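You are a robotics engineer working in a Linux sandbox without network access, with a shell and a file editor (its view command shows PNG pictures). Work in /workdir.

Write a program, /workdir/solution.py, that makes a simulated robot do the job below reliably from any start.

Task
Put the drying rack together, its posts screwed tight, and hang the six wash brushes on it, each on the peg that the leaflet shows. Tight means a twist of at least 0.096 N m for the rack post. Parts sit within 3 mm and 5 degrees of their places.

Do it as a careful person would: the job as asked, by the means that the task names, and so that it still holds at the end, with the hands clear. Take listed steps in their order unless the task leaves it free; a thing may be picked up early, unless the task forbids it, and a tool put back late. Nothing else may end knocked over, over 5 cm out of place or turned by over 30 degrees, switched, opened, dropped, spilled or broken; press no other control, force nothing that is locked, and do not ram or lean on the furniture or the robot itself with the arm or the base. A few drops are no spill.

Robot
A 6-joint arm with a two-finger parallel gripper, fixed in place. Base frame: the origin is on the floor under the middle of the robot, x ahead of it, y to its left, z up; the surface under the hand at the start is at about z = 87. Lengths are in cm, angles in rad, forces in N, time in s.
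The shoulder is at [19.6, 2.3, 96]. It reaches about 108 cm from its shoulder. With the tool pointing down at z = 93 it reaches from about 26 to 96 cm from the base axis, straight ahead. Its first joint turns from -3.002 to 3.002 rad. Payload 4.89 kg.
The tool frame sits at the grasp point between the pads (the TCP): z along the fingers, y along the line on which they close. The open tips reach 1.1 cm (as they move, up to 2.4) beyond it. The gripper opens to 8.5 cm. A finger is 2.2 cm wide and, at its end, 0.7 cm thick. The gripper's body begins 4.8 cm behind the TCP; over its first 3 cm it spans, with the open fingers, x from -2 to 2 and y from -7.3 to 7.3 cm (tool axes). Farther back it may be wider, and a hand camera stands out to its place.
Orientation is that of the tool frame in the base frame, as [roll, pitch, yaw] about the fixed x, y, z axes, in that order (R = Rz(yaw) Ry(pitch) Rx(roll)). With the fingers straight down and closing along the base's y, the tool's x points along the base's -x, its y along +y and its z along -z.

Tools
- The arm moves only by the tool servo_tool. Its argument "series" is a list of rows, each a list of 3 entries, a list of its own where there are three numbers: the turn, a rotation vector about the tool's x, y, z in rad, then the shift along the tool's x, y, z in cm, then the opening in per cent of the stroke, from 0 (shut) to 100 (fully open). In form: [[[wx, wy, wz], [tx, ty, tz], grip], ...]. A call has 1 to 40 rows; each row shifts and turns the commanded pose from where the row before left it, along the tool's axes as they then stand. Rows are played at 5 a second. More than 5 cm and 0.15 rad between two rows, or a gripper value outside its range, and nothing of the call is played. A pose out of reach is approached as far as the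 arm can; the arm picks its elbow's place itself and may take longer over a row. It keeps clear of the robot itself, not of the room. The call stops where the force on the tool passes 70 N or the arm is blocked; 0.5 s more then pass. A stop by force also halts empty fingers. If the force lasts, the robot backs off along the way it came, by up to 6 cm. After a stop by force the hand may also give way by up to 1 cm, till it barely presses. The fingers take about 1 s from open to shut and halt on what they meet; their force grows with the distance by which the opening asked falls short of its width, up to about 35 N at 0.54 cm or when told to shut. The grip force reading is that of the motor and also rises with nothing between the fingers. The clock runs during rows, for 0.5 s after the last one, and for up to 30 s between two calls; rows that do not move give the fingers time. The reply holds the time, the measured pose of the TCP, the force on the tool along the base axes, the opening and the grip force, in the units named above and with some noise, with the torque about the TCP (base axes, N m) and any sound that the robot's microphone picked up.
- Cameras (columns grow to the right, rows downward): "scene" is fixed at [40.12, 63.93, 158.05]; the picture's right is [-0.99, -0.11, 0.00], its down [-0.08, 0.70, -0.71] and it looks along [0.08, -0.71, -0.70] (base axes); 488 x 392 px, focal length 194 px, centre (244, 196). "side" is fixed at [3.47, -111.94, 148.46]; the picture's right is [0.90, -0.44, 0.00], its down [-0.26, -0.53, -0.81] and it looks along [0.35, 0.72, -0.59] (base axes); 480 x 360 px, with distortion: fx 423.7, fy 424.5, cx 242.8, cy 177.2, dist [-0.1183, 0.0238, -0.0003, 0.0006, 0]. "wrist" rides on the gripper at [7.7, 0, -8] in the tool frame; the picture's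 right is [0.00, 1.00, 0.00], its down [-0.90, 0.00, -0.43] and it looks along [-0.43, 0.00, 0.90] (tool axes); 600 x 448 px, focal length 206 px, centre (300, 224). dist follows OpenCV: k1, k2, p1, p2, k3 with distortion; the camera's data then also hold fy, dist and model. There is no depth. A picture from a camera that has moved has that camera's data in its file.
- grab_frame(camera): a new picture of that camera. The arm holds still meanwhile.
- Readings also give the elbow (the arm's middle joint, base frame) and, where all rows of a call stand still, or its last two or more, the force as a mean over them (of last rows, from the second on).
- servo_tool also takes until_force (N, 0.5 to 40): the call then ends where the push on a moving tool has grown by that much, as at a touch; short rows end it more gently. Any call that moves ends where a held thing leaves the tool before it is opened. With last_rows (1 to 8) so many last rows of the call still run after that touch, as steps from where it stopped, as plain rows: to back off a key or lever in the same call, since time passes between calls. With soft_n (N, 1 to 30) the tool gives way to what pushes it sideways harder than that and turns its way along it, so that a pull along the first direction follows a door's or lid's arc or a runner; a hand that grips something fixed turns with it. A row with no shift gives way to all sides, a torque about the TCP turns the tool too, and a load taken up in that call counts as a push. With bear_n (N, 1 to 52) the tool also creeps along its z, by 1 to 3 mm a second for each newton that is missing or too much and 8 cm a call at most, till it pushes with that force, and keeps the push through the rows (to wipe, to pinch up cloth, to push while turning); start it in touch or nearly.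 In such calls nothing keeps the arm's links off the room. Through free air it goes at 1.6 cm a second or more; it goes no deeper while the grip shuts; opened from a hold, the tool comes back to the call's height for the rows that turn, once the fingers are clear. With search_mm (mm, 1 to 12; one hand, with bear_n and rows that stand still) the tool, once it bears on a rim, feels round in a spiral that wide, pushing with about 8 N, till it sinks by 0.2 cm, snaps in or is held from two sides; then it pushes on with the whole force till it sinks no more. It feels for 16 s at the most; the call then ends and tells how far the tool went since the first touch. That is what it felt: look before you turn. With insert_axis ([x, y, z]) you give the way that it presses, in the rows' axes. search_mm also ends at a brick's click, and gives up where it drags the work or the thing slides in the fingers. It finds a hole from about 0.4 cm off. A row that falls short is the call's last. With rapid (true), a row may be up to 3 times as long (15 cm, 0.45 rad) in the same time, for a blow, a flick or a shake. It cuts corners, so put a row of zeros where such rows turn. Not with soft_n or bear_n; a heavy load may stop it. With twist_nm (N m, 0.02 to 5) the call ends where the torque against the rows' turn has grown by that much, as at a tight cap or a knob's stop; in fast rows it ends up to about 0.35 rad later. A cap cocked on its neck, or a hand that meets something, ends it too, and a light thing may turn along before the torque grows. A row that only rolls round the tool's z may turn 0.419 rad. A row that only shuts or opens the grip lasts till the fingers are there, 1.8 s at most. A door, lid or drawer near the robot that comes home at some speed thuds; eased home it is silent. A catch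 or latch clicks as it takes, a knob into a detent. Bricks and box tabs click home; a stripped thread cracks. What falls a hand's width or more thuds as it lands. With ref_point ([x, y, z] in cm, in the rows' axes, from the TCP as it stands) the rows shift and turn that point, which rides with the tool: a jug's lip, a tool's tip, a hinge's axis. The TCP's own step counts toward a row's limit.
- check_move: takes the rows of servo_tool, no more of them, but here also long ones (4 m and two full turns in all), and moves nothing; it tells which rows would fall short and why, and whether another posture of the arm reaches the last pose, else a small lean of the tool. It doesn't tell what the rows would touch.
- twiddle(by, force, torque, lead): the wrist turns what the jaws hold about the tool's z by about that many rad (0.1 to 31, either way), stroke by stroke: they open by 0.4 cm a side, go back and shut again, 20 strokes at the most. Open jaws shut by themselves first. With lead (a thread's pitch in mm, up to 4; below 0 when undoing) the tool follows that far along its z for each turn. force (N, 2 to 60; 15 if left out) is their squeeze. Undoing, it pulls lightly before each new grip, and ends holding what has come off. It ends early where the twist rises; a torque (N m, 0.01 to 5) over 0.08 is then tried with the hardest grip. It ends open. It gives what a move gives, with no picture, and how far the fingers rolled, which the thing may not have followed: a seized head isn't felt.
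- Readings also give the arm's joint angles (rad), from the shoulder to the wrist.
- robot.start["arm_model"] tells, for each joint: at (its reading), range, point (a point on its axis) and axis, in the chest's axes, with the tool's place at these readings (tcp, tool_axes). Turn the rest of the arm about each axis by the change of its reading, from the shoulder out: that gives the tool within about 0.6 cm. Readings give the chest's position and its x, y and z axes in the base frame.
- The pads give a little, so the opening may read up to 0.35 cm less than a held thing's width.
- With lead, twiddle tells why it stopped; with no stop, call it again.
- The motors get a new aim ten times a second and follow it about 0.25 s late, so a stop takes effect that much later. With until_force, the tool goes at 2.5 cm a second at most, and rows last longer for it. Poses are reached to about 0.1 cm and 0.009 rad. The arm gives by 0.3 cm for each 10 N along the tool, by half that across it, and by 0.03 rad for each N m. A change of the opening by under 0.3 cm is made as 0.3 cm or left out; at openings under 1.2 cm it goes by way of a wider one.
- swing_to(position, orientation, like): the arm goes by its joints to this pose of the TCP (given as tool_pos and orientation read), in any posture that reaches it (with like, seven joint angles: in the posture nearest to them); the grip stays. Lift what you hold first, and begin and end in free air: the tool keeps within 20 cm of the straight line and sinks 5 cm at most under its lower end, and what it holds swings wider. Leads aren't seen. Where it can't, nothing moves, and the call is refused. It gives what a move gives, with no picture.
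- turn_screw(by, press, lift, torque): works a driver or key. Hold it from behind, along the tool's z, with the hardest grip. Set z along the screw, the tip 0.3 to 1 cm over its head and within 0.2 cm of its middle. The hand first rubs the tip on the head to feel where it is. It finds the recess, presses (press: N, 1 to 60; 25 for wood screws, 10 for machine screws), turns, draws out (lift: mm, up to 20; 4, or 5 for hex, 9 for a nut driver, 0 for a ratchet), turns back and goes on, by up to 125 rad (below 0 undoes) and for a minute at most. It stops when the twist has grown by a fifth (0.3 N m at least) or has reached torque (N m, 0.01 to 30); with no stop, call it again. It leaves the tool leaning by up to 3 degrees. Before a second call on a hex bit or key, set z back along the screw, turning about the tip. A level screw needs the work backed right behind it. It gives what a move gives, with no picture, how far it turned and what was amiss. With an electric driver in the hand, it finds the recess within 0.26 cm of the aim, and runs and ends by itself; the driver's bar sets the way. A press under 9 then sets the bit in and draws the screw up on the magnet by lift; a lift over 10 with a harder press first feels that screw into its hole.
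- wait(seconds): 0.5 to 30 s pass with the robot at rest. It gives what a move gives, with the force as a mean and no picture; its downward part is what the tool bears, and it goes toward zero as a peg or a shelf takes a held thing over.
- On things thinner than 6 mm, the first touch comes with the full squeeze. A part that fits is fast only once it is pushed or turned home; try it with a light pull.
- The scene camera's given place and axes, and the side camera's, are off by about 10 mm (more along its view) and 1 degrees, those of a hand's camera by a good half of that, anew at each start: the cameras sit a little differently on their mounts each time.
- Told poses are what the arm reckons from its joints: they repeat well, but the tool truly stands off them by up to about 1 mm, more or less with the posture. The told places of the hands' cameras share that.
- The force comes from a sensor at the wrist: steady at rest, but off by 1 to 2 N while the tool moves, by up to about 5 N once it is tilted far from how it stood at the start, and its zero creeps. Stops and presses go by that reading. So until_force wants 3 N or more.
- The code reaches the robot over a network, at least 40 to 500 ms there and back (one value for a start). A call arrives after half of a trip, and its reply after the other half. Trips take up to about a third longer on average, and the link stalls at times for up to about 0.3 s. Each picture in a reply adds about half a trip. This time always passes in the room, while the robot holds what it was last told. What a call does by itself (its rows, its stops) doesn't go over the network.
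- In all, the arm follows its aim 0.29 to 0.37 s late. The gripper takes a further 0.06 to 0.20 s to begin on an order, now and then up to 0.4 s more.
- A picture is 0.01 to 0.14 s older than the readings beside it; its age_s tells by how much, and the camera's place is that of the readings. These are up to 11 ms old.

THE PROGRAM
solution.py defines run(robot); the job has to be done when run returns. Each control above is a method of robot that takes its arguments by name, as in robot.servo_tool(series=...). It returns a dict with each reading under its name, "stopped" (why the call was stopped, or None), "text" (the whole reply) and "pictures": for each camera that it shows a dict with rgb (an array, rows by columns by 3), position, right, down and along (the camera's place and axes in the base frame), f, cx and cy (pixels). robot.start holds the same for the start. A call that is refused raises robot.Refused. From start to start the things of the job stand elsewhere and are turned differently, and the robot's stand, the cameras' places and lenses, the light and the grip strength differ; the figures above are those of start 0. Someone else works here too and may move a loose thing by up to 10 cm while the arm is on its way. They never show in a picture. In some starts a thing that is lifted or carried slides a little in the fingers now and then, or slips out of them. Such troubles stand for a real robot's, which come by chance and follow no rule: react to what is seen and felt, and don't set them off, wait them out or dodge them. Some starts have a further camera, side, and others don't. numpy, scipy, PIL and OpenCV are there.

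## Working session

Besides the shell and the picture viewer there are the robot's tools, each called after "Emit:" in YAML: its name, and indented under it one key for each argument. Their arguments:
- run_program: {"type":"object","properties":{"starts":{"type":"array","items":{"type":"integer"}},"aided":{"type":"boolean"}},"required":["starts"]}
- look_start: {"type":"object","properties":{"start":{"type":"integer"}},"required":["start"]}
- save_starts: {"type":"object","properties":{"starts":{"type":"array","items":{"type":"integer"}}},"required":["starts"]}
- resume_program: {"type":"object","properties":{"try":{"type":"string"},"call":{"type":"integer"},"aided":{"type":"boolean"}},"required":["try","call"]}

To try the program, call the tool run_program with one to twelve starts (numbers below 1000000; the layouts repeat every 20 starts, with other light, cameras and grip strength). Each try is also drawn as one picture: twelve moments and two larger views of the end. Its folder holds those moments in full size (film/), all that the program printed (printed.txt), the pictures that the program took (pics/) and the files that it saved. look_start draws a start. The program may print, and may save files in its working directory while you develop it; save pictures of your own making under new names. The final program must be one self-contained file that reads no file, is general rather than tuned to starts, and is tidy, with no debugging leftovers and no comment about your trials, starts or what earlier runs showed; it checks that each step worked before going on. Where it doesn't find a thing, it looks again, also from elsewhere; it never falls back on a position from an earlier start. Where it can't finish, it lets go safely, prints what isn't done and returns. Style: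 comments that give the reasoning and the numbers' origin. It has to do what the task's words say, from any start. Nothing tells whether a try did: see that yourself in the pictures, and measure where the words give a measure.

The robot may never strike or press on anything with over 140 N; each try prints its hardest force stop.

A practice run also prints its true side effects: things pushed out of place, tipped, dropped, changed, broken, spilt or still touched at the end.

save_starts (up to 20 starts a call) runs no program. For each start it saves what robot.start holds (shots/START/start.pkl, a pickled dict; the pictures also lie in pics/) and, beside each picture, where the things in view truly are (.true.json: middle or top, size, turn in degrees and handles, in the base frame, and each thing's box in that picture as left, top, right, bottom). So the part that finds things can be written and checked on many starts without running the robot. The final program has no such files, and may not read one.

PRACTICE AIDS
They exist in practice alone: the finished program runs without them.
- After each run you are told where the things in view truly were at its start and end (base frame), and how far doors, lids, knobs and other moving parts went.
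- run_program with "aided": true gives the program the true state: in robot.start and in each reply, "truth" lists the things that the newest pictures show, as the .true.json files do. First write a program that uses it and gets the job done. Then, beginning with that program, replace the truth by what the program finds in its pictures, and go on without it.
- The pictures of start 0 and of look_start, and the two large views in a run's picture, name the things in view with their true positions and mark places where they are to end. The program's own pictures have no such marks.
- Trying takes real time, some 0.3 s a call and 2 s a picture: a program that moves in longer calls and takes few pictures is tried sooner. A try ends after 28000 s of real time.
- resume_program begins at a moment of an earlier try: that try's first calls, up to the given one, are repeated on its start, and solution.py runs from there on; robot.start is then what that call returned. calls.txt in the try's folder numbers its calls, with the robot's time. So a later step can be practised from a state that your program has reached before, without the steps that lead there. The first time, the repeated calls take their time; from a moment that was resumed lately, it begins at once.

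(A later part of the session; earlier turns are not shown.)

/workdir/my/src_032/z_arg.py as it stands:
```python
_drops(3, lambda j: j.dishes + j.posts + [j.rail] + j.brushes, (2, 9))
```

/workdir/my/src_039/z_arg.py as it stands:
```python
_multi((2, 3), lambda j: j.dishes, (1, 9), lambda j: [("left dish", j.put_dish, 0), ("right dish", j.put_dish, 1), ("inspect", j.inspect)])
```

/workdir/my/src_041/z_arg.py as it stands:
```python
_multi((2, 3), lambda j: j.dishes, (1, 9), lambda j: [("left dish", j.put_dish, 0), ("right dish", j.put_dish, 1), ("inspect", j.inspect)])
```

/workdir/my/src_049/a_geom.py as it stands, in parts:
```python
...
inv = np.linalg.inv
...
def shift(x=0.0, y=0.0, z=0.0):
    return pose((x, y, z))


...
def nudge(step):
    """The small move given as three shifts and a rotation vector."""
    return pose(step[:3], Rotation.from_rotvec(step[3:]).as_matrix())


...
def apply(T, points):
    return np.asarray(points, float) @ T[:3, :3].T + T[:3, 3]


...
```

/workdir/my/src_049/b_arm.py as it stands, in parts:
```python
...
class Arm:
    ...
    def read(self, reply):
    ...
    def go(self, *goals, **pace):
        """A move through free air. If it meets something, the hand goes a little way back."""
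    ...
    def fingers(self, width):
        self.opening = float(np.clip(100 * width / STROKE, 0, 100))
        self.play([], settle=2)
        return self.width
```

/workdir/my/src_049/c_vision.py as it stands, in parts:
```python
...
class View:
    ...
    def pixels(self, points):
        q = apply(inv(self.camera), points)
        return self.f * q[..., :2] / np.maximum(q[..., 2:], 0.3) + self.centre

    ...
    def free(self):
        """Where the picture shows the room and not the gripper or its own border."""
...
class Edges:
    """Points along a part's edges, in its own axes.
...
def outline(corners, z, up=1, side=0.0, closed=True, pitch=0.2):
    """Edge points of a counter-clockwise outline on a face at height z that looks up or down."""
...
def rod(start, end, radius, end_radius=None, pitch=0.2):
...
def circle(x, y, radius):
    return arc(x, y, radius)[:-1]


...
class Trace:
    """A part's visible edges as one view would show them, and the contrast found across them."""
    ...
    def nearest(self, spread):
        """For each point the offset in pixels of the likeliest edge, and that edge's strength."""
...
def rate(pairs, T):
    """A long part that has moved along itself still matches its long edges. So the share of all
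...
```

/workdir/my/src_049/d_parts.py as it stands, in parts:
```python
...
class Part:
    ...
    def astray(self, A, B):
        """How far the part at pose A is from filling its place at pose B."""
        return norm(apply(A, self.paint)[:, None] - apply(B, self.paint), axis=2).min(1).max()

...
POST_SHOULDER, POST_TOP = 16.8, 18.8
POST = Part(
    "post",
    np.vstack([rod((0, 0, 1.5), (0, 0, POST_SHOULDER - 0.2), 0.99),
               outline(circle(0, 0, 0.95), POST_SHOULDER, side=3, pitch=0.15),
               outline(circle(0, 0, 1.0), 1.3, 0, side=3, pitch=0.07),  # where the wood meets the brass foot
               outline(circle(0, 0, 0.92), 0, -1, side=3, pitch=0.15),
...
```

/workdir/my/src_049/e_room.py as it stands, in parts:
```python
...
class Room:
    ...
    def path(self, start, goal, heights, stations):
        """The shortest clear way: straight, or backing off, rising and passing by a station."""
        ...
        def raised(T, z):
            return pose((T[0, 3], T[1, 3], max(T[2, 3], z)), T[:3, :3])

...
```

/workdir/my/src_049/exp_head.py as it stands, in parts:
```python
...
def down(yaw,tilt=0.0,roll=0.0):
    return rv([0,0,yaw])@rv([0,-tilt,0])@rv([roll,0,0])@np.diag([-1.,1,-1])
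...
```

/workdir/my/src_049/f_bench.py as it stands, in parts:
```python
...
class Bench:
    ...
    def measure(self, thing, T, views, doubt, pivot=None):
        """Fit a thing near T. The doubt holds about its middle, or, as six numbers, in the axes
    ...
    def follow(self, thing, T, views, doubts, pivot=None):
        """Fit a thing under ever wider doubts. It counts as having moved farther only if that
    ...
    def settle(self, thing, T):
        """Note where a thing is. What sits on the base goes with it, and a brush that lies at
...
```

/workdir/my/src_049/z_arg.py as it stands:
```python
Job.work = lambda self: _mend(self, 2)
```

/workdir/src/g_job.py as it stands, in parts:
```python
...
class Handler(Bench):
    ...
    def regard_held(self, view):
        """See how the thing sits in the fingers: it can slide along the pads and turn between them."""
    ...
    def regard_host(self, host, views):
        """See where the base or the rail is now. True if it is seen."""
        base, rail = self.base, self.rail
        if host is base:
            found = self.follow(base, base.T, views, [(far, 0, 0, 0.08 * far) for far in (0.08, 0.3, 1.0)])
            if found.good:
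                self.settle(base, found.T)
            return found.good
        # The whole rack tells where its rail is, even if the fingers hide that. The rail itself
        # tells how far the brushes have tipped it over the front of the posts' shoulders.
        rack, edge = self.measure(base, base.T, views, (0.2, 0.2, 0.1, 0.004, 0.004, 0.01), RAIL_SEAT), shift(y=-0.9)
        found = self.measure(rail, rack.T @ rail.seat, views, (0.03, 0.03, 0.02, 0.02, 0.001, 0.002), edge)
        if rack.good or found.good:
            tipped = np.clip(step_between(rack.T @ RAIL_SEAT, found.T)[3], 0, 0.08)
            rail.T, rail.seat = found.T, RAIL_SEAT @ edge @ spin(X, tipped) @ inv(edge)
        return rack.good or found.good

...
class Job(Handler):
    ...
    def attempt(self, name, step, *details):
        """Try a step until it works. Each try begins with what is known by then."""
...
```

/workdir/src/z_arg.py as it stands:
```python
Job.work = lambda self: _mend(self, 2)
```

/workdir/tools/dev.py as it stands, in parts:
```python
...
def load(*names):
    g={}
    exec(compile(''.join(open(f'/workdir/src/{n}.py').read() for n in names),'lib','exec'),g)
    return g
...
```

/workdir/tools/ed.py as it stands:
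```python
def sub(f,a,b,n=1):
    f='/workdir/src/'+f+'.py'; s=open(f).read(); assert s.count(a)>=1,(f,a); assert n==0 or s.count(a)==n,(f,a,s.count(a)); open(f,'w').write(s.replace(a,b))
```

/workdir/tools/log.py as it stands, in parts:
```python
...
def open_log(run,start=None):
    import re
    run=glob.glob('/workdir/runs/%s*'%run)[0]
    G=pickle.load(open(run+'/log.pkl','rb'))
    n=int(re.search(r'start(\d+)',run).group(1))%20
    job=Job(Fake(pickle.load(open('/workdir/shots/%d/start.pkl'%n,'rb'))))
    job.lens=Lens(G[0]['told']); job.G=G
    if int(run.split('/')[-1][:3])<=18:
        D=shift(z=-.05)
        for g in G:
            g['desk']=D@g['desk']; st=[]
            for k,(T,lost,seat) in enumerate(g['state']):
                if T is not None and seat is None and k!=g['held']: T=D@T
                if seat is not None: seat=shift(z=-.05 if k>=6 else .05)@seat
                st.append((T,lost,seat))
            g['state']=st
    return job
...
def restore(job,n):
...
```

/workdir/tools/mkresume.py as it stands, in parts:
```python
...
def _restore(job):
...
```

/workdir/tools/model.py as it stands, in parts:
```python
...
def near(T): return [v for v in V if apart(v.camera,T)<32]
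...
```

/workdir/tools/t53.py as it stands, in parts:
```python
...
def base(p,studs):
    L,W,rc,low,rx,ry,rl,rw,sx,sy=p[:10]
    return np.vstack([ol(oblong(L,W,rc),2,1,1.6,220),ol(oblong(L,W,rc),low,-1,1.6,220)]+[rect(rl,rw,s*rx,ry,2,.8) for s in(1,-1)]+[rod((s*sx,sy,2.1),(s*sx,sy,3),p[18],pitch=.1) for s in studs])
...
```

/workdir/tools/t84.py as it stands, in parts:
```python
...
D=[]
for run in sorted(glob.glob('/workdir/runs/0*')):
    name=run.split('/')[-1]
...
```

View /workdir/my/p3.png

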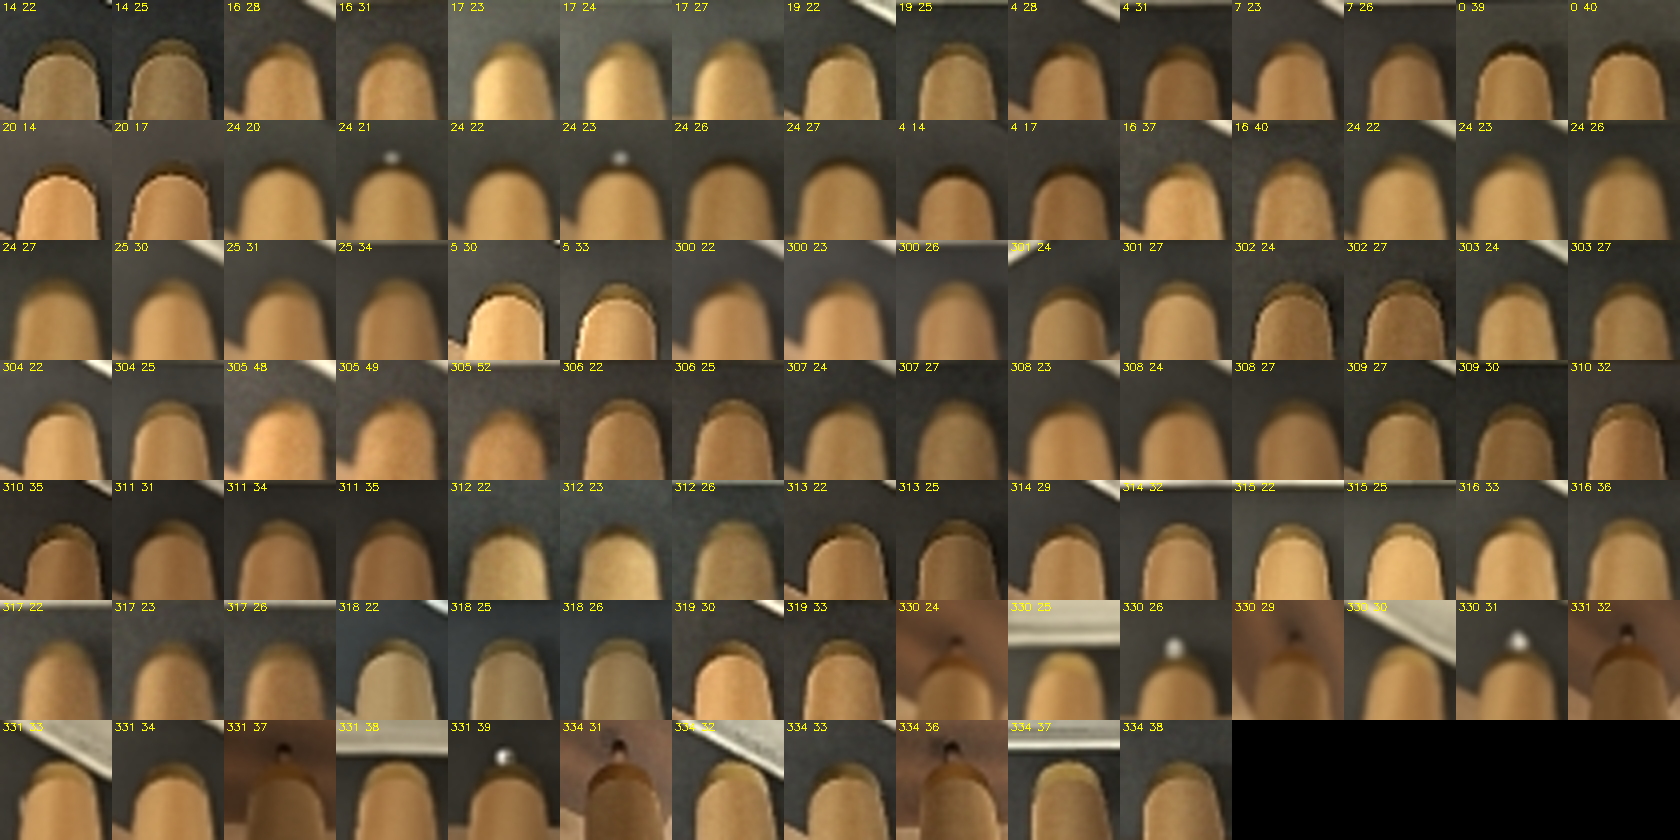

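```bash
cd /workdir/tools && cat > t85.py <<'E'
import os; os.environ['OMP_NUM_THREADS']=os.environ['OPENBLAS_NUM_THREADS']='1'
from log import *
D=pickle.load(open('/workdir/my/posts.pkl','rb'))
def model(z=1.3,pw=.07,pf=.15,rf=.92,rs=.95,ps=.15,pt=.1,extra=()):
    return Edges(np.vstack([rod((0, 0, 1.5), (0, 0, POST_SHOULDER - 0.2), 0.99),
               outline(circle(0, 0, rs), POST_SHOULDER, side=3, pitch=ps),
               outline(circle(0, 0, 1.0), z, 0, side=3, pitch=pw),
               outline(circle(0, 0, rf), 0, -1, side=3, pitch=pf),
               rod((0, 0, POST_SHOULDER + 0.2), (0, 0, POST_TOP - 0.4), 0.38, pitch=0.1),
               outline(circle(0, 0, 0.26), POST_TOP, side=1, pitch=pt),*extra]))
exec(open(sys.argv[1]).read())
def one(name):
    job=open_log(name); out=[]
    for nm,n,first,t in D:
        if nm!=name: continue
        v=restore(job,n); rng=np.random.default_rng(n+len(name)); res={}
        slides=[np.zeros(6)]+[np.r_[rng.uniform(-.3,.3),0,rng.uniform(-2,2),0,rng.uniform(-.08,.08),0] for _ in range(2)]
        for key,e in VAR.items():
            POST.edges=e; r=[]
            for s in slides:
                job.hold=first@nudge(s); job.arm.emptied=False; job.arm.width=2.0
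                job.set_down=lambda:None
                try: job.regard_held(v)
                except Trouble: r.append([np.nan]*4); continue
                T=inv(job.hold); T0=inv(first)
                r.append([*(T[:3,3]-T0[:3,3]),np.arctan2(T[0,2],-T[2,2])-np.arctan2(T0[0,2],-T0[2,2])])
            res[key]=r
        true=None
        if t: # the foot in the tool, for a post that has not turned in the fingers
            true=apply(inv(v.hand),t['centre'])+9.4*-inv(first)[:3,2]-inv(first)[:3,3]
        out.append((name,n,res,true))
    return out
if __name__=='__main__':
    from multiprocessing import Pool
    with Pool(2) as p: R=sum(p.map(one,sorted({d[0] for d in D})),[])
    pickle.dump(R,open('/workdir/my/t85.pkl','wb'))
    for key in VAR:
        A=np.array([r[2][key] for r in R]); tr=np.array([r[3] if r[3] is not None else [np.nan]*3 for r in R])
        def line(a,tr):
            e=a[:,0]-tr[:,0]; e=e[~np.isnan(e)]
            return 'tilt mean %.3f sd %.3f >.02: %2d | foot x err mean %.2f sd %.2f >.25: %2d | nan %d'%(np.nanmean(a[:,3]),np.nanstd(a[:,3]),(abs(a[:,3])>.02).sum(),e.mean(),e.std(),(abs(e)>.25).sum(),np.isnan(a[:,0]).sum())
        print('%-14s still'%key,line(A[:,0],tr)); print('%-14s slid '%'',line(np.vstack([A[:,1],A[:,2]]),np.vstack([tr,tr])), 'z>.4: %d'%(abs(np.r_[A[:,1,2],A[:,2,2]])>.4).sum())
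E
cat > v1.py <<'E'
VAR={'now':model(),'eq.1':model(pw=.1,pf=.1),'eq.1 z1.5':model(z=1.5,pw=.1,pf=.1),'eq.1 z1.7':model(z=1.7,pw=.1,pf=.1),'eq.07 z1.5':model(z=1.5,pw=.07,pf=.07),'eq z1.5 rs.9':model(z=1.5,pw=.1,pf=.1,rs=.9,ps=.1)}
E
time python3 t85.py v1.py
```

```text
now            still tilt mean -0.007 sd 0.009 >.02:  3 | foot x err mean 0.05 sd 0.11 >.25:  3 | nan 0
               slid  tilt mean -0.013 sd 0.027 >.02: 71 | foot x err mean 0.11 sd 0.25 >.25: 34 | nan 0 z>.4: 89
eq.1           still tilt mean -0.009 sd 0.008 >.02:  2 | foot x err mean 0.06 sd 0.09 >.25:  2 | nan 0
               slid  tilt mean -0.014 sd 0.025 >.02: 67 | foot x err mean 0.12 sd 0.22 >.25: 31 | nan 1 z>.4: 89
eq.1 z1.5      still tilt mean -0.009 sd 0.007 >.02:  1 | foot x err mean 0.08 sd 0.07 >.25:  1 | nan 0
               slid  tilt mean -0.009 sd 0.023 >.02: 56 | foot x err mean 0.11 sd 0.24 >.25: 32 | nan 1 z>.4: 74
eq.1 z1.7      still tilt mean -0.012 sd 0.009 >.02:  7 | foot x err mean 0.14 sd 0.10 >.25:  2 | nan 0
               slid  tilt mean -0.008 sd 0.024 >.02: 46 | foot x err mean 0.12 sd 0.25 >.25: 29 | nan 0 z>.4: 70
eq.07 z1.5     still tilt mean -0.010 sd 0.008 >.02:  2 | foot x err mean 0.09 sd 0.10 >.25:  2 | nan 0
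               slid  tilt mean -0.009 sd 0.021 >.02: 55 | foot x err mean 0.11 sd 0.21 >.25: 32 | nan 0 z>.4: 77
eq z1.5 rs.9   still tilt mean -0.008 sd 0.003 >.02:  0 | foot x err mean 0.08 sd 0.05 >.25:  0 | nan 0
               slid  tilt mean -0.011 sd 0.022 >.02: 54 | foot x err mean 0.11 sd 0.22 >.25: 25 | nan 1 z>.4: 67
real	3m18.311s
user	6m21.579s
sys	0m1.132s
```

```bash
cd /workdir/tools && python3 t81.py 018 019 023 024 039 040 | grep -v LIFT | awk '/runs/{r=$0; next} {print substr(r,15), $0}' | cut -c1-170; python3 t81.py 018 019 023 024 039 040 | grep "LIFT.*far" | cut -c1-150
```

```text
018_start16    #446 view 150  blue brush [0.53, 0.62, 0.62, 0.62] far [-0.35, 0.01, -0.1, -0.0, 0.0, 0.01]
018_start16    #460 view 157  blue brush [0.28, 0.64, 0.64, 0.53] far [-0.28, -0.01, 0.26, 0.0, -0.07, -0.0]
018_start16    #502 view 178  blue brush [0.31, 0.56, 0.53, 0.7] far [2.13, -0.09, 0.67, -0.01, -0.4, 0.0]
018_start16    #704 view 268  blue brush [0.43, 0.65, 0.65, 0.63] far [-0.26, 0.01, 0.08, 0.0, -0.02, 0.0]
018_start17    #53 view 17  dish [0.56, 0.66, 0.63, 0.66] far [0.2, 0.04, 0.21, 0.0, -0.01, -0.0]
018_start17    #64 view 19  dish [0.49, 0.6, 0.59, 0.64] far [-0.14, 0.0, 0.06, -0.01, 0.04, -0.0]
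018_start4    #79 view 24  dish [0.46, 0.74, 0.66, 0.74] far [0.15, -0.01, 0.16, -0.0, -0.07, -0.0]
019_start0    #121 view 39  post [0.69, 0.77, 0.78, 0.77] far [-0.12, -0.0, 0.36, 0.0, 0.03, 0.0]
019_start4    #61 view 17  post [0.57, 0.68, 0.68, 0.69] far [0.07, -0.03, -0.0, -0.01, -0.01, -0.0]
019_start4    #85 view 20  rail [0.57, 0.76, 0.76, 0.76] far [-0.01, -0.06, -0.22, -0.01, 0.0, -0.0]
023_start16    #115 view 37  post [0.55, 0.67, 0.66, 0.64] far [0.12, 0.02, 0.04, 0.01, -0.01, -0.0]
023_start16    #155 view 43  rail [0.58, 0.73, 0.73, 0.73] far [-0.02, -0.01, -0.42, -0.02, 0.01, 0.0]
023_start16    #172 view 47  red brush [0.59, 0.69, 0.68, 0.69] far [-0.42, 0.02, -0.12, 0.0, 0.01, 0.0]
023_start16    #193 view 52  yellow brush [0.73, 0.82, 0.79, 0.81] far [0.1, -0.01, -0.03, 0.0, 0.02, -0.01]
023_start16    #208 view 55  green brush [0.67, 0.81, 0.82, 0.82] far [-0.0, -0.05, 0.02, -0.0, 0.02, 0.0]
023_start16    #210 view 56  green brush [0.68, 0.85, 0.85, 0.85] far [-0.03, 0.0, 0.18, 0.0, -0.01, -0.01]
023_start16    #225 view 59  blue brush [0.64, 0.74, 0.74, 0.73] far [-0.15, 0.09, 0.35, -0.0, -0.03, 0.01]
023_start25    #64 view 22  dish [0.57, 0.67, 0.63, 0.63] far [-0.03, 0.09, 0.13, -0.0, -0.02, 0.0]
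023_start5    #64 view 22  dish [0.54, 0.66, 0.61, 0.6] far [0.05, -0.0, -0.37, 0.0, 0.01, 0.0]
024_start301    #115 view 31  rail [0.34, 0.78, 0.78, 0.77] far [0.01, -0.01, -0.63, -0.01, 0.01, -0.0]
024_start305    #205 view 59  red brush [0.59, 0.69, 0.7, 0.69] far [-0.21, 0.02, -0.26, -0.0, 0.02, 0.0]
024_start305    #228 view 64  yellow brush [0.59, 0.69, 0.7, 0.62] far [-0.14, 0.05, -0.15, 0.0, -0.05, 0.01]
024_start305    #292 view 79  white brush [0.56, 0.67, 0.67, 0.67] far [-0.14, 0.02, 0.2, 0.0, 0.01, 0.0]
039_start308    #41 view 15  dish [0.64, 0.64, 0.74, 0.64] far [0.14, 0.06, 0.22, -0.0, -0.03, 0.01]
039_start308    #58 view 20  dish [0.59, 0.7, 0.7, 0.59] far [-0.16, 0.0, 0.01, 0.0, -0.03, 0.0]
039_start308    #76 view 23  post [0.58, 0.63, 0.7, 0.61] far [0.06, 0.04, 0.06, 0.01, -0.01, 0.0]
039_start308    #151 view 38  yellow brush [0.44, 0.55, 0.51, 0.56] far [-0.1, -0.01, 0.01, -0.0, 0.01, 0.01]
039_start308    #216 view 56  blue brush [0.38, 0.6, 0.6, 0.6] far [-0.39, -0.05, -0.11, 0.0, -0.02, 0.01]
039_start308    #232 view 60  white brush [0.21, 0.55, 0.59, 0.57] far [-0.14, 0.03, 0.59, 0.0, -0.12, 0.01]
039_start308    #234 view 61  white brush [0.54, 0.64, 0.64, 0.64] far [0.32, 0.02, 0.29, 0.0, -0.02, -0.0]
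039_start310    #181 view 47  yellow brush [0.7, 0.79, 0.81, 0.8] far [-0.34, -0.01, 0.11, -0.01, -0.0, -0.0]
039_start312    #74 view 22  post [0.55, 0.73, 0.72, 0.66] far [-0.04, 0.1, 0.3, -0.02, -0.0, -0.0]
039_start312    #169 view 41  green brush [0.43, 0.68, 0.66, 0.66] far [-0.42, 0.06, -0.04, 0.0, 0.01, 0.0]
039_start312    #221 view 53  black brush [0.57, 0.67, 0.67, 0.67] far [-0.38, 0.06, -0.17, 0.0, 0.01, 0.0]
039_start313    #89 view 25  post [0.59, 0.69, 0.72, 0.65] far [0.06, -0.04, 0.06, 0.0, -0.01, -0.0]
040_start315    #219 view 53  white brush [0.23, 0.62, 0.55, 0.55] far [0.07, 0.07, 0.75, -0.0, -0.11, 0.0]
040_start315    #221 view 54  white brush [0.61, 0.61, 0.61, 0.7] far [-0.35, -0.02, -0.36, -0.01, -0.04, 0.0]
040_start316    #169 view 43  red brush [0.36, 0.57, 0.65, 0.58] far [-0.57, 0.01, -0.09, -0.0, 0.0, 0.0]
040_start316    #171 view 44  red brush [0.58, 0.62, 0.63, 0.66] far [-0.23, 0.0, -0.25, 0.0, 0.01, 0.0]
040_start317    #39 view 14  dish [0.63, 0.72, 0.62, 0.6] far [0.15, 0.08, 0.24, -0.0, -0.01, -0.01]
040_start317    #163 view 37  yellow brush [0.62, 0.72, 0.72, 0.72] far [-0.21, -0.01, 0.34, -0.01, -0.03, -0.0]
040_start318    #90 view 25  post [0.56, 0.75, 0.61, 0.56] far [0.12, 0.01, -0.22, 0.0, -0.01, 0.0]
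040_start318    #196 view 49  white brush [0.24, 0.68, 0.68, 0.68] far [0.1, 0.14, 0.52, 0.01, -0.07, 0.0]
040_start319    #95 view 30  post [0.64, 0.74, 0.71, 0.62] far [0.09, -0.01, -0.0, 0.01, -0.0, -0.0]
   #57 view 20 LIFT base [0.35, 0.43, 0.46, 0.5] far [0.01, -0.03, -1.18, -0.06, 0.0, 0.01]
   #59 view 21 LIFT base [0.41, 0.46, 0.46, 0.52] far [0.03, 0.31, -2.08, -0.24, -0.01, -0.0]
   #45 view 17 LIFT base [0.59, 0.81, 0.81, 0.81] far [0.01, -0.07, -0.09, -0.04, 0.0, -0.0]
```

```bash
cd /workdir/tools && cat > t86.py <<'E'
import os
from log import *
D=pickle.load(open('/workdir/my/posts.pkl','rb')); ims=[]
for name,n,first,t in D[::5][:20]:
    job=open_log(name); v=restore(job,n); T=v.hand@inv(first); c=v.pixels(apply(T,(0,0,17.5))).astype(int)
    raw=cv2.copyMakeBorder(cv2.imdecode(job.G[n]['jpg'],1)[:,:,::-1],0,60,0,0,cv2.BORDER_CONSTANT); m=cv2.copyMakeBorder(v.free(),0,60,0,0,cv2.BORDER_CONSTANT)
    crop=raw[c[1]-45:c[1]+50,c[0]-32:c[0]+32].astype(float); crop=255*(crop/255)**.7
    crop[...,0]+=50*(m[c[1]-45:c[1]+50,c[0]-32:c[0]+32]==0)
    im=cv2.resize(crop.clip(0,255).astype(np.uint8),None,fx=3,fy=3,interpolation=cv2.INTER_CUBIC).copy()
    cv2.putText(im,'%s %d'%(name[9:],n),(2,10),0,.4,(0,255,255),1); ims.append(im)
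cv2.imwrite('/workdir/my/p4.png',np.vstack([np.hstack(ims[i:i+10]) for i in (0,10)]))
E
python3 t86.py
```

```text
(no output)
```

View /workdir/my/p4.png

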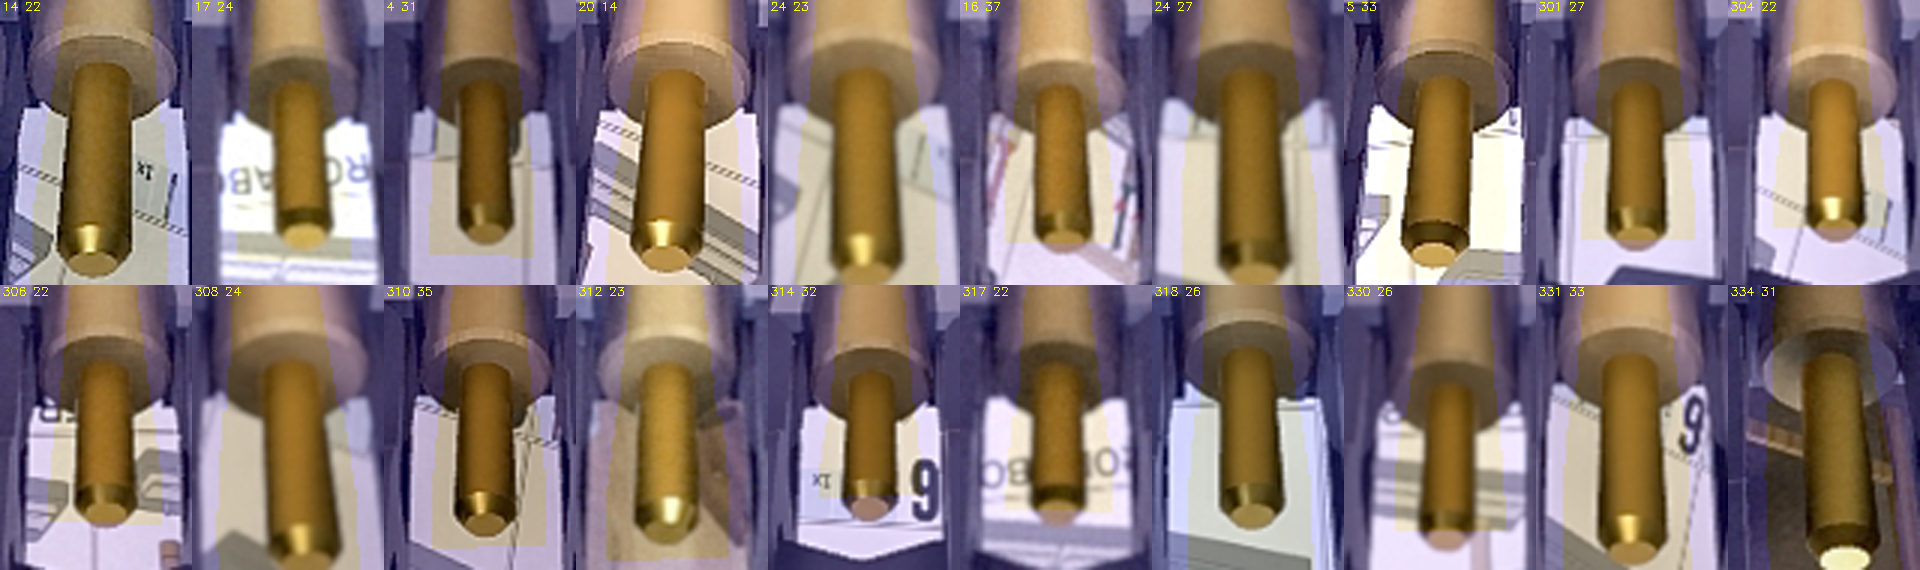

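```bash
cd /workdir/tools && cat > t87.py <<'E'
import os; os.environ['OMP_NUM_THREADS']=os.environ['OPENBLAS_NUM_THREADS']='1'
from log import *
src=open('t85.py').read(); exec(src[src.index('D=pickle'):src.index('exec(open')])
POST.edges=model(z=1.5,pw=.1,pf=.1,rs=.9,ps=.1)
S=[]; last=None
for name,n,first,t in D[::2]:
    if name!=last: job=open_log(name); last=name
    v=restore(job,n); f=job.measure(job.held,v.hand@inv(first),[v],(0.15,0.06,0.1,0.006,0.015,0.01),first@shift(z=1.5)); S.append((v,f.T))
def off(table,spread=1.5):
    o=[];h=[]
    for v,T in S:
        t=Trace(Edges(table),T,v,4)
        if t.count<3: continue
        a,s=t.nearest(spread); near=np.abs(t.normal[:,1])>.7
        if near.any(): o.append(np.median((a*np.sign(t.normal[:,1]))[near])); a,s=t.nearest(.7); h.append((s*np.exp(-.5*(a/.6)**2)).mean())
    return 'n%d off %.2f sd %.2f hit %.2f'%(len(o),np.median(o),np.std(o),np.mean(h))
for r in (.86,.89,.92,.95): print('shoulder',r,off(outline(circle(0,0,r),16.8,side=3,pitch=.1)))
for z in (16.6,16.66,16.72): print('shoulder low',z,off(outline(circle(0,0,1),z,0,side=3,pitch=.1)))
for r in (.35,.38,.41): print('pin root',r,off(outline(circle(0,0,r),16.8,0,side=3,pitch=.05)))
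for z in (18.45,18.5,18.55,18.6): print('pin chamfer',z,off(outline(circle(0,0,.39),z,0,side=3,pitch=.05)))
for r in (.22,.24,.26,.28): print('pin top',r,off(outline(circle(0,0,r),18.8,side=1,pitch=.05)))
for z in (1.2,1.35,1.5,1.65): print('wood',z,off(outline(circle(0,0,1),z,0,side=3,pitch=.1),1.0))
for r in (.85,.92,1.0): print('foot',r,off(outline(circle(0,0,r),0,-1,side=3,pitch=.1),1.0))
for r in (.36,.38,.40,.42):
    h=[rate([(Edges(rod((0,0,17),(0,0,18.4),r,pitch=.1)),v)],T) for v,T in S]; print('pin',r,round(np.mean([f.hits/max(f.count,1) for f in h]),2))
E
python3 t87.py
```

```text
shoulder 0.86 n51 off -0.49 sd 0.25 hit 0.46
shoulder 0.89 n51 off -0.09 sd 0.10 hit 0.72
shoulder 0.92 n51 off 0.23 sd 0.18 hit 0.59
shoulder 0.95 n51 off 0.65 sd 0.42 hit 0.29
shoulder low 16.6 n51 off 1.56 sd 0.36 hit 0.11
shoulder low 16.66 n51 off 0.52 sd 0.26 hit 0.46
shoulder low 16.72 n51 off -0.51 sd 0.52 hit 0.38
pin root 0.35 n51 off -0.72 sd 0.48 hit 0.49
pin root 0.38 n51 off -0.17 sd 0.45 hit 0.80
pin root 0.41 n51 off 0.37 sd 0.22 hit 0.65
pin chamfer 18.45 n51 off -0.01 sd 0.49 hit 0.37
pin chamfer 18.5 n51 off 0.06 sd 0.50 hit 0.36
pin chamfer 18.55 n51 off 0.65 sd 0.94 hit 0.36
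pin chamfer 18.6 n51 off 1.11 sd 0.42 hit 0.35
pin top 0.22 n47 off 0.07 sd 0.53 hit 0.46
pin top 0.24 n47 off 0.04 sd 0.23 hit 0.74
pin top 0.26 n47 off 0.03 sd 0.10 hit 0.82
pin top 0.28 n48 off 0.37 sd 0.49 hit 0.61
wood 1.2 n51 off 0.89 sd 0.44 hit 0.51
wood 1.35 n51 off 0.49 sd 0.12 hit 0.73
wood 1.5 n51 off 0.09 sd 0.13 hit 0.87
wood 1.65 n51 off -0.30 sd 0.12 hit 0.78
foot 0.85 n51 off -0.55 sd 0.30 hit 0.51
foot 0.92 n51 off 0.03 sd 0.26 hit 0.69
foot 1.0 n51 off 0.69 sd 0.23 hit 0.39
pin 0.36 0.52
pin 0.38 0.78
pin 0.4 0.68
pin 0.42 0.37
```

```bash
cd /workdir/tools && python3 - <<'E'
from ed import sub
sub('f_bench','''    def follow(self, thing, T, views, doubts, pivot=None):
        """Fit a thing under ever wider doubts. It counts as having moved farther only if that
        fits clearly better: the fits of a thing that stood still differ by up to 0.07, or a few points."""
        best = None
        for doubt in doubts:
''','''    def follow(self, thing, views, guesses, pivot=None):
        """Fit a thing from pairs of a pose and a doubt, the likeliest first. A later one counts only if it
        fits clearly better: the fits of a thing that stood still differ by up to 0.07, or a few points."""
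        best = None
        for T, doubt in guesses:
''')
sub('f_bench','''                fits = [self.follow(thing, thing.T, views, [(far, far, 0.1 * far, 0.1 * far) for far in (0.5, 1.2)])]
''','''                fits = [self.follow(thing, views, [(thing.T, (far, far, 0.1 * far, 0.1 * far)) for far in (0.5, 1.2)])]
''')
sub('g_job','''            found = self.follow(base, base.T, views, [(far, 0, 0, 0.08 * far) for far in (0.08, 0.3, 1.0)])
''','''            found = self.follow(base, views, [(base.T, (far, 0, 0, 0.08 * far)) for far in (0.08, 0.3, 1.0)])
''')
sub('g_job','''        doubts = [(0.15, 0.06, 0.05, 0.006, 0.015, 0.01)]
        doubts += [(far, 0.1, far, 0.015, 0.2 * far, 0.02) for far in (0.5, 1.2, 2.5)]
        found = self.follow(self.held, view.hand @ inv(self.hold), [view], doubts, self.hold @ shift(z=1.5))
''','''        # So near the camera a long slide is beyond a fit's reach: it is tried step by step, straight down.
        T = view.hand @ inv(self.hold)
        guesses = [(T, (0.15, 0.06, 0.05, 0.006, 0.015, 0.01))]
        guesses += [(raised(T, -drop), (0.25, 0.08, 0.3, 0.01, 0.025, 0.02)) for drop in np.arange(0.2, 3, 0.5)]
        guesses += [(T, (far, 0.1, far, 0.015, 0.2 * far, 0.02)) for far in (0.5, 1.2, 2.5)]
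        found = self.follow(self.held, [view], guesses, self.hold @ shift(z=1.5))
''')
E
python3 - <<'E'
s=open('/workdir/tools/t85.py').read()
s=s.replace("slides=[np.zeros(6)]+[np.r_[rng.uniform(-.3,.3),0,rng.uniform(-2,2),0,rng.uniform(-.08,.08),0] for _ in range(2)]",
"slides=[np.zeros(6),np.r_[rng.normal(0,.1),0,rng.uniform(.3,2.5),0,rng.normal(0,.015),0],np.r_[rng.uniform(-.3,.3),0,rng.uniform(0,.8),0,rng.uniform(-.1,.1),0]]")
s=s.replace("""print('%-14s slid '%'',line(np.vstack([A[:,1],A[:,2]]),np.vstack([tr,tr])), 'z>.4: %d'%(abs(np.r_[A[:,1,2],A[:,2,2]])>.4).sum())""",
"""[print('%-14s %s'%('',w),line(A[:,k],tr), 'z>.4: %d'%(abs(A[:,k,2])>.4).sum()) for k,w in ((1,'drop '),(2,'tilt '))]""")
open('/workdir/tools/t85.py','w').write(s)
E
cat > v2.py <<'E'
root=lambda p:(outline(circle(0,0,.39),16.8,0,side=3,pitch=p),)
VAR={'now':model(),'new':model(z=1.5,pw=.1,pf=.1,rs=.895,ps=.1),'new+root':model(z=1.5,pw=.1,pf=.1,rs=.895,ps=.1,pt=.06,extra=root(.06))}
E
time python3 t85.py v2.py
```

```text
now            still tilt mean -0.008 sd 0.009 >.02:  3 | foot x err mean 0.05 sd 0.11 >.25:  3 | nan 0
               drop  tilt mean -0.012 sd 0.013 >.02: 26 | foot x err mean 0.13 sd 0.15 >.25: 15 | nan 0 z>.4: 42
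               tilt  tilt mean -0.012 sd 0.020 >.02: 25 | foot x err mean 0.14 sd 0.17 >.25: 13 | nan 0 z>.4: 25
new            still tilt mean -0.007 sd 0.003 >.02:  0 | foot x err mean 0.08 sd 0.05 >.25:  0 | nan 0
               drop  tilt mean -0.006 sd 0.005 >.02:  1 | foot x err mean 0.09 sd 0.08 >.25:  1 | nan 0 z>.4: 7
               tilt  tilt mean -0.009 sd 0.010 >.02:  8 | foot x err mean 0.10 sd 0.08 >.25:  2 | nan 0 z>.4: 7
new+root       still tilt mean -0.007 sd 0.002 >.02:  0 | foot x err mean 0.08 sd 0.05 >.25:  0 | nan 0
               drop  tilt mean -0.006 sd 0.006 >.02:  3 | foot x err mean 0.09 sd 0.08 >.25:  1 | nan 0 z>.4: 5
               tilt  tilt mean -0.011 sd 0.015 >.02: 13 | foot x err mean 0.11 sd 0.12 >.25:  5 | nan 0 z>.4: 7
real	4m14.836s
user	8m9.387s
sys	0m1.770s
```

```bash
cd /workdir/tools && cat > v3.py <<'E'
VAR={'1.0/1.25':model(z=1.25,rf=1.0,pw=.1,pf=.1,rs=.895,ps=.1),'.98/1.35':model(z=1.35,rf=.98,pw=.1,pf=.1,rs=.895,ps=.1),'.98/1.35 pt':model(z=1.35,rf=.98,pw=.1,pf=.1,rs=.895,ps=.1,pt=.06)}
E
time python3 t85.py v3.py
```

```text
1.0/1.25       still tilt mean -0.002 sd 0.005 >.02:  2 | foot x err mean 0.00 sd 0.08 >.25:  1 | nan 0
               drop  tilt mean -0.001 sd 0.005 >.02:  3 | foot x err mean 0.01 sd 0.08 >.25:  1 | nan 0 z>.4: 6
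               tilt  tilt mean -0.006 sd 0.015 >.02: 13 | foot x err mean 0.07 sd 0.17 >.25:  8 | nan 0 z>.4: 10
.98/1.35       still tilt mean -0.004 sd 0.004 >.02:  1 | foot x err mean 0.03 sd 0.08 >.25:  1 | nan 0
               drop  tilt mean -0.003 sd 0.005 >.02:  2 | foot x err mean 0.04 sd 0.08 >.25:  1 | nan 0 z>.4: 6
               tilt  tilt mean -0.007 sd 0.014 >.02: 11 | foot x err mean 0.06 sd 0.12 >.25:  3 | nan 0 z>.4: 13
.98/1.35 pt    still tilt mean -0.004 sd 0.005 >.02:  1 | foot x err mean 0.03 sd 0.08 >.25:  1 | nan 0
               drop  tilt mean -0.003 sd 0.004 >.02:  1 | foot x err mean 0.04 sd 0.08 >.25:  1 | nan 0 z>.4: 5
               tilt  tilt mean -0.006 sd 0.013 >.02: 12 | foot x err mean 0.04 sd 0.15 >.25:  5 | nan 0 z>.4: 11
real	3m56.651s
user	7m41.722s
sys	0m1.929s
```

```bash
cd /workdir/tools && python3 - <<'E'
import pickle,numpy as np
np.set_printoptions(precision=3,suppress=True)
R=pickle.load(open('/workdir/my/t85.pkl','rb'))
for name,n,res,tr in R:
    for k,r in res.items():
        if abs(r[0][3])>.012: print(name,n,k,np.array(r[0]),tr)
print([ (name[9:],n,round(res['.98/1.35'][2][3],3)) for name,n,res,tr in R if abs(res['.98/1.35'][2][3])>.02])
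E
cat > v4.py <<'E'
VAR={'.96/1.45':model(z=1.45,rf=.96,pw=.1,pf=.1,rs=.895,ps=.1),'.98/1.45':model(z=1.45,rf=.98,pw=.1,pf=.1,rs=.895,ps=.1),'.98/1.4 f':model(z=1.4,rf=.98,pw=.11,pf=.09,rs=.895,ps=.1)}
E
time python3 t85.py v4.py
```

```text
039_start312 22 1.0/1.25 [ 0.103 -0.039 -0.376  0.027] None
039_start312 23 1.0/1.25 [ 0.135 -0.037 -0.451  0.018] None
039_start312 23 .98/1.35 [ 0.169 -0.037 -0.464  0.016] None
039_start312 23 .98/1.35 pt [ 0.07  -0.032 -0.12   0.014] None
051_start330 24 .98/1.35 pt [-0.328  0.042 -0.034  0.014] [-0.307  0.058  0.06 ]
051_start330 25 1.0/1.25 [ 0.12   0.028 -0.041 -0.03 ] [-0.374  0.001  0.076]
051_start330 25 .98/1.35 [ 0.148  0.029 -0.035 -0.032] [-0.374  0.001  0.076]
051_start330 25 .98/1.35 pt [ 0.144  0.029 -0.009 -0.033] [-0.374  0.001  0.076]
[('17', 27, np.float64(-0.073)), ('16', 40, np.float64(-0.029)), ('305', 49, np.float64(-0.029)), ('305', 52, np.float64(-0.021)), ('311', 34, np.float64(-0.073)), ('312', 22, np.float64(-0.025)), ('317', 22, np.float64(-0.022)), ('317', 26, np.float64(-0.056)), ('330', 26, np.float64(-0.049)), ('331', 37, np.float64(-0.031)), ('334', 36, np.float64(0.024))]
.96/1.45       still tilt mean -0.005 sd 0.004 >.02:  1 | foot x err mean 0.05 sd 0.05 >.25:  0 | nan 0
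               drop  tilt mean -0.005 sd 0.005 >.02:  1 | foot x err mean 0.07 sd 0.09 >.25:  1 | nan 0 z>.4: 4
               tilt  tilt mean -0.006 sd 0.012 >.02:  7 | foot x err mean 0.06 sd 0.08 >.25:  2 | nan 0 z>.4: 11
.98/1.45       still tilt mean -0.005 sd 0.003 >.02:  0 | foot x err mean 0.05 sd 0.05 >.25:  0 | nan 0
               drop  tilt mean -0.004 sd 0.010 >.02:  3 | foot x err mean 0.05 sd 0.11 >.25:  2 | nan 0 z>.4: 4
               tilt  tilt mean -0.006 sd 0.012 >.02:  8 | foot x err mean 0.06 sd 0.11 >.25:  3 | nan 0 z>.4: 7
.98/1.4 f      still tilt mean -0.004 sd 0.003 >.02:  0 | foot x err mean 0.03 sd 0.05 >.25:  0 | nan 0
               drop  tilt mean -0.003 sd 0.007 >.02:  4 | foot x err mean 0.03 sd 0.10 >.25:  2 | nan 0 z>.4: 11
               tilt  tilt mean -0.007 sd 0.011 >.02:  9 | foot x err mean 0.06 sd 0.09 >.25:  2 | nan 0 z>.4: 10
real	4m10.668s
user	8m0.153s
sys	0m1.971s
```

```bash
cd /workdir/tools && sed -i "s/g\['grip'\]\['rough'\]/g['grip'].get('rough')/" t88.py && time timeout 570 python3 t88.py
```

```text
take 14 score old 0.67 new 0.66, min 0.56 0.58; err old 0.08 new 0.06, p90 0.11 0.10
holder 12 score old 0.69 new 0.70, min 0.57 0.57; err old 0.11 new 0.09, p90 0.19 0.14
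seated 38 score old 0.62 new 0.59, min 0.09 0.09; err old 0.14 new 0.14, p90 0.29 0.23
567 held views
023_start16 43 rail 7 1 0.73 0.68 [-0.01  0.    0.1   0.01  0.01  0.  ] [np.float64(0.11), np.float64(0.2)]
023_start16 47 red brush 7 1 0.69 0.68 [ 0.03 -0.    0.03 -0.   -0.    0.  ] [np.float64(0.21), np.float64(0.18)]
023_start16 55 green brush 0 1 0.67 0.83 [-0.01  0.    0.1  -0.    0.    0.  ] [np.float64(0.13), np.float64(0.21)]
023_start16 56 green brush 7 1 0.85 0.85 [-0.    0.   -0.01  0.    0.    0.  ] [np.float64(0.15), np.float64(0.14)]
023_start16 59 blue brush 8 1 0.74 0.73 [ 0.08  0.01 -0.18  0.    0.03  0.  ] [np.float64(0.23), np.float64(0.19)]
023_start5 22 dish 7 1 0.66 0.66 [ 0.02  0.    0.01  0.   -0.    0.  ] [np.float64(0.07), np.float64(0.09)]
024_start301 31 rail 7 1 0.78 0.77 [-0.  0.  0.  0.  0. -0.] None
024_start305 20 base 8 2 0.46 0.47 [-0.06 -0.05  0.52  0.07 -0.01 -0.  ] None
024_start305 59 red brush 7 1 0.69 0.7 [ 0.    0.    0.01  0.   -0.    0.  ] None
024_start305 79 white brush 7 1 0.67 0.68 [ 0.07 -0.   -0.1   0.   -0.01  0.  ] None
039_start308 38 yellow brush 7 1 0.55 0.56 [ 0.06  0.    0.09  0.   -0.01 -0.  ] None
039_start308 56 blue brush 7 1 0.6 0.61 [ 0.01  0.    0.02  0.   -0.   -0.  ] None
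039_start308 61 white brush 7 1 0.64 0.64 [-0.03 -0.   -0.02 -0.    0.    0.  ] None
039_start310 47 yellow brush 7 1 0.79 0.8 [ 0.   -0.01  0.02  0.   -0.   -0.  ] None
039_start312 41 green brush 7 1 0.68 0.67 [ 0.06  0.01  0.06  0.   -0.    0.  ] None
039_start312 53 black brush 7 1 0.67 0.68 [ 0.02  0.    0.04  0.   -0.    0.  ] None
040_start316 17 base 7 1 0.81 0.81 [ 0.  0.  0.  0.  0. -0.] None
040_start316 43 red brush 7 1 0.57 0.63 [-0.15  0.01 -0.14 -0.    0.01  0.  ] None
040_start317 37 yellow brush 7 1 0.72 0.72 [ 0.  0. -0.  0.  0.  0.] None
real	3m4.181s
user	5m50.942s
sys	0m1.051s
```

```bash
cd /workdir/tools && cat > t89.py <<'E'
import os; os.environ['OMP_NUM_THREADS']=os.environ['OPENBLAS_NUM_THREADS']='1'
from log import *
src=open('t85.py').read(); exec(src[src.index('def model'):src.index('exec(open')])
NEW,OLD=POST.edges,model()
def one(name):
    job=open_log(name); out=[]; G=job.G
    for n,g in enumerate(G[:-1]):
        for k in (1,2):
            a,b=g['state'][k],G[n+1]['state'][k]
            if a[2] is None and b[2] is not None and g['held'] is None:
                r=[]
                for e in (OLD,NEW):
                    POST.edges=e; v=restore(job,n); th=job.things[k]; seat=b[2]
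                    job.settle(th,job.base.T@seat); job.regard_host(job.base,[v])
                    f=job.measure(th,job.base.T@seat,[v],(0.4,0,0,0)); r+=[f.score,POST.astray(f.T,job.base.T@seat)]
                out.append((name,n,*np.round(r,2)))
    return out
if __name__=='__main__':
    from multiprocessing import Pool
    names=[r.split('/')[-1] for r in sorted(glob.glob('/workdir/runs/0*')) if r.split('/')[-1][:3] in ('018','023','024','039','040','051') and os.path.exists(r+'/log.pkl')]
    with Pool(2) as p: R=sum(p.map(one,names,1),[])
    A=np.array([r[2:] for r in R]); print(len(A),'mean',A.mean(0).round(2),'min',A.min(0),'max',A.max(0))
    print(np.sort(A[:,0])[:8],np.sort(A[:,2])[:8],np.sort(A[:,1])[-6:],np.sort(A[:,3])[-6:])
E
time timeout 570 python3 t89.py
```

```text
66 mean [0.71 0.15 0.66 0.08] min [0.62 0.11 0.56 0.01] max [0.79 0.2  0.76 0.21]
[0.62 0.62 0.63 0.65 0.66 0.66 0.67 0.67] [0.56 0.6  0.6  0.6  0.6  0.61 0.62 0.62] [0.18 0.18 0.18 0.18 0.18 0.2 ] [0.12 0.12 0.14 0.16 0.19 0.21]
real	0m22.405s
user	0m40.522s
sys	0m0.732s
```

```bash
cd /workdir && cat > src/y16.py <<'E'
_lift_off = Job.lift_off
_plan = []
def _lift_off2(self, height):
    if not _plan: return _lift_off(self, height)
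    d, skip = _plan.pop(0); goal = raised(self.arm.aim, height); hold = self.hold
    self.arm.fingers(2.8); self.arm.go(raised(self.arm.aim, d), stride=0.7); self.arm.fingers(0)
    if skip: return self.arm.go(goal, stride=0.7)
    def lift(h):
        del self.lift; self.arm.go(goal, stride=0.7)
    self.lift = lift
    _lift_off(self, height)
Job.lift_off = _lift_off2
def _slides(self, plan):
    _restore(self); _plan.extend(plan)
    self.attempt("right post", self.put_post, 1); self.attempt("left post", self.put_post, 0)
E
grep -n "== \|view 2[23]" runs/051_start330/printed.txt | head -12; python3 tools/mkresume.py 051_start330 64; echo 'Job.work = lambda self: _slides(self, [(2.0, True), (2.0, False)])' > src/z_arg.py; ./dev.sh z_res y16 z_arg
```

```text
1:== find the desk #0 cpu 0
37:== survey #24 cpu 11
56:== turn the base #30 cpu 34
57:== left dish #30 cpu 34
103:== right dish #48 cpu 36
142:    #64 view 22
147:== draw the base near #64 cpu 38
148:== right post #64 cpu 38
151:    #67 view 23
205:== left post #91 cpu 40
264:== rail #119 cpu 42
354:== red brush #157 cpu 59
```

Emit:
resume_program:
  try: "051_start330"
  call: 64
  aided: true

```text
start 330: the program ran to its end; ended at 442 s after 52 calls; force stops 0; side effects: none; picture: runs/052_start330/film.png
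truly, at the start (base frame, cm): drying rack base middle [78.5, -29.7, 88.6], turned -92.0 degrees; drip dish middle [65.8, -17.3, 87.8], turned -89.0 degrees; drip dish middle [66.3, -36.5, 87.8], turned 86.0 degrees; peg rail middle [58.0, -29.9, 87.8], turned -85.0 degrees; red wash brush middle [63.0, 1.4, 88.5], turned -88.0 degrees; yellow wash brush middle [62.8, 13.7, 88.5], turned -88.0 degrees; green wash brush middle [63.7, -6.8, 88.5], turned -88.0 degrees; blue wash brush middle [63.4, 9.6, 88.5], turned -88.0 degrees; white wash brush middle [64.0, -2.7, 88.5], turned -88.0 degrees; black wash brush middle [63.9, 5.5, 88.5], turned -88.0 degrees; rack post middle [80.2, 5.5, 97.6], turned -122.0 degrees; rack post middle [76.9, 0.1, 97.6], turned -122.0 degrees; dropper middle [70.0, -48.0, 87.7], turned -160.0 degrees
truly, at the end (base frame, cm): drying rack base middle [78.5, -29.7, 88.6], turned -92.0 degrees; drip dish middle [77.0, -23.8, 89.1], turned -92.0 degrees; drip dish middle [76.6, -35.4, 89.1], turned 88.0 degrees; peg rail middle [58.0, -29.9, 87.8], turned -85.0 degrees; red wash brush middle [63.0, 1.4, 88.5], turned -88.0 degrees; yellow wash brush middle [62.8, 13.7, 88.5], turned -88.0 degrees; green wash brush middle [63.7, -6.8, 88.5], turned -88.0 degrees; blue wash brush middle [63.4, 9.6, 88.5], turned -88.0 degrees; white wash brush middle [64.0, -2.7, 88.5], turned -88.0 degrees; black wash brush middle [63.9, 5.5, 88.5], turned -88.0 degrees; rack post middle [81.3, -22.2, 98.4], turned 66.0 degrees; rack post middle [80.7, -37.3, 98.4], turned 64.0 degrees; drying rack leaflet middle [96.0, -24.3, 100.3], turned -88.0 degrees; dropper middle [70.0, -48.0, 87.7], turned -160.0 degrees; lid middle [92.0, 6.0, 103.7],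 turned -180.0 degrees; post holder middle [78.6, 2.8, 88.1], turned -122.0 degrees
truly, parts that move: art cupboard drawer slides from 0 (shut) to 445 (open) mm: 0 at the start, 0 to 0 on the way, 0 at the end
1.64] F [0.6, 0.1, 0.2] w 3.64  
    #51 servo t442 20  [75.66, -23.62, 113.44] F [1.2, -0.2, 0.0] w 3.64  
    #52 view 10
      fit base v[10] s0.66 l0.91 n549 step [-0.007 -0.048 -0.    -0.    -0.     0.001] mid [ 78.519 -29.651  88.67 ]
      fit base v[10] s0.67 l0.91 n548 step [-0.008 -0.048 -0.    -0.    -0.     0.001] mid [ 78.52  -29.651  88.67 ]
      fit base v[10] s0.66 l0.91 n547 step [-0.008 -0.047 -0.    -0.    -0.     0.001] mid [ 78.521 -29.65   88.67 ]
      fit post v[10] s0.61 l0.87 n275 step [ 0.015  0.045  0.    -0.    -0.     0.   ] mid [ 81.193 -22.144  98.47 ]
                                                                                                                                                                                                                                                                                                                                                                                                                                                                                                                                                                                                                                                                                                                                                                                                                                                                                                                                                                                                                                                                                                                                                                                                                                                                                                                                                                                                                                                                                                                                                                                                                                                         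                                                                                                                                                                                                                                                                                                                   

cpu 7
```

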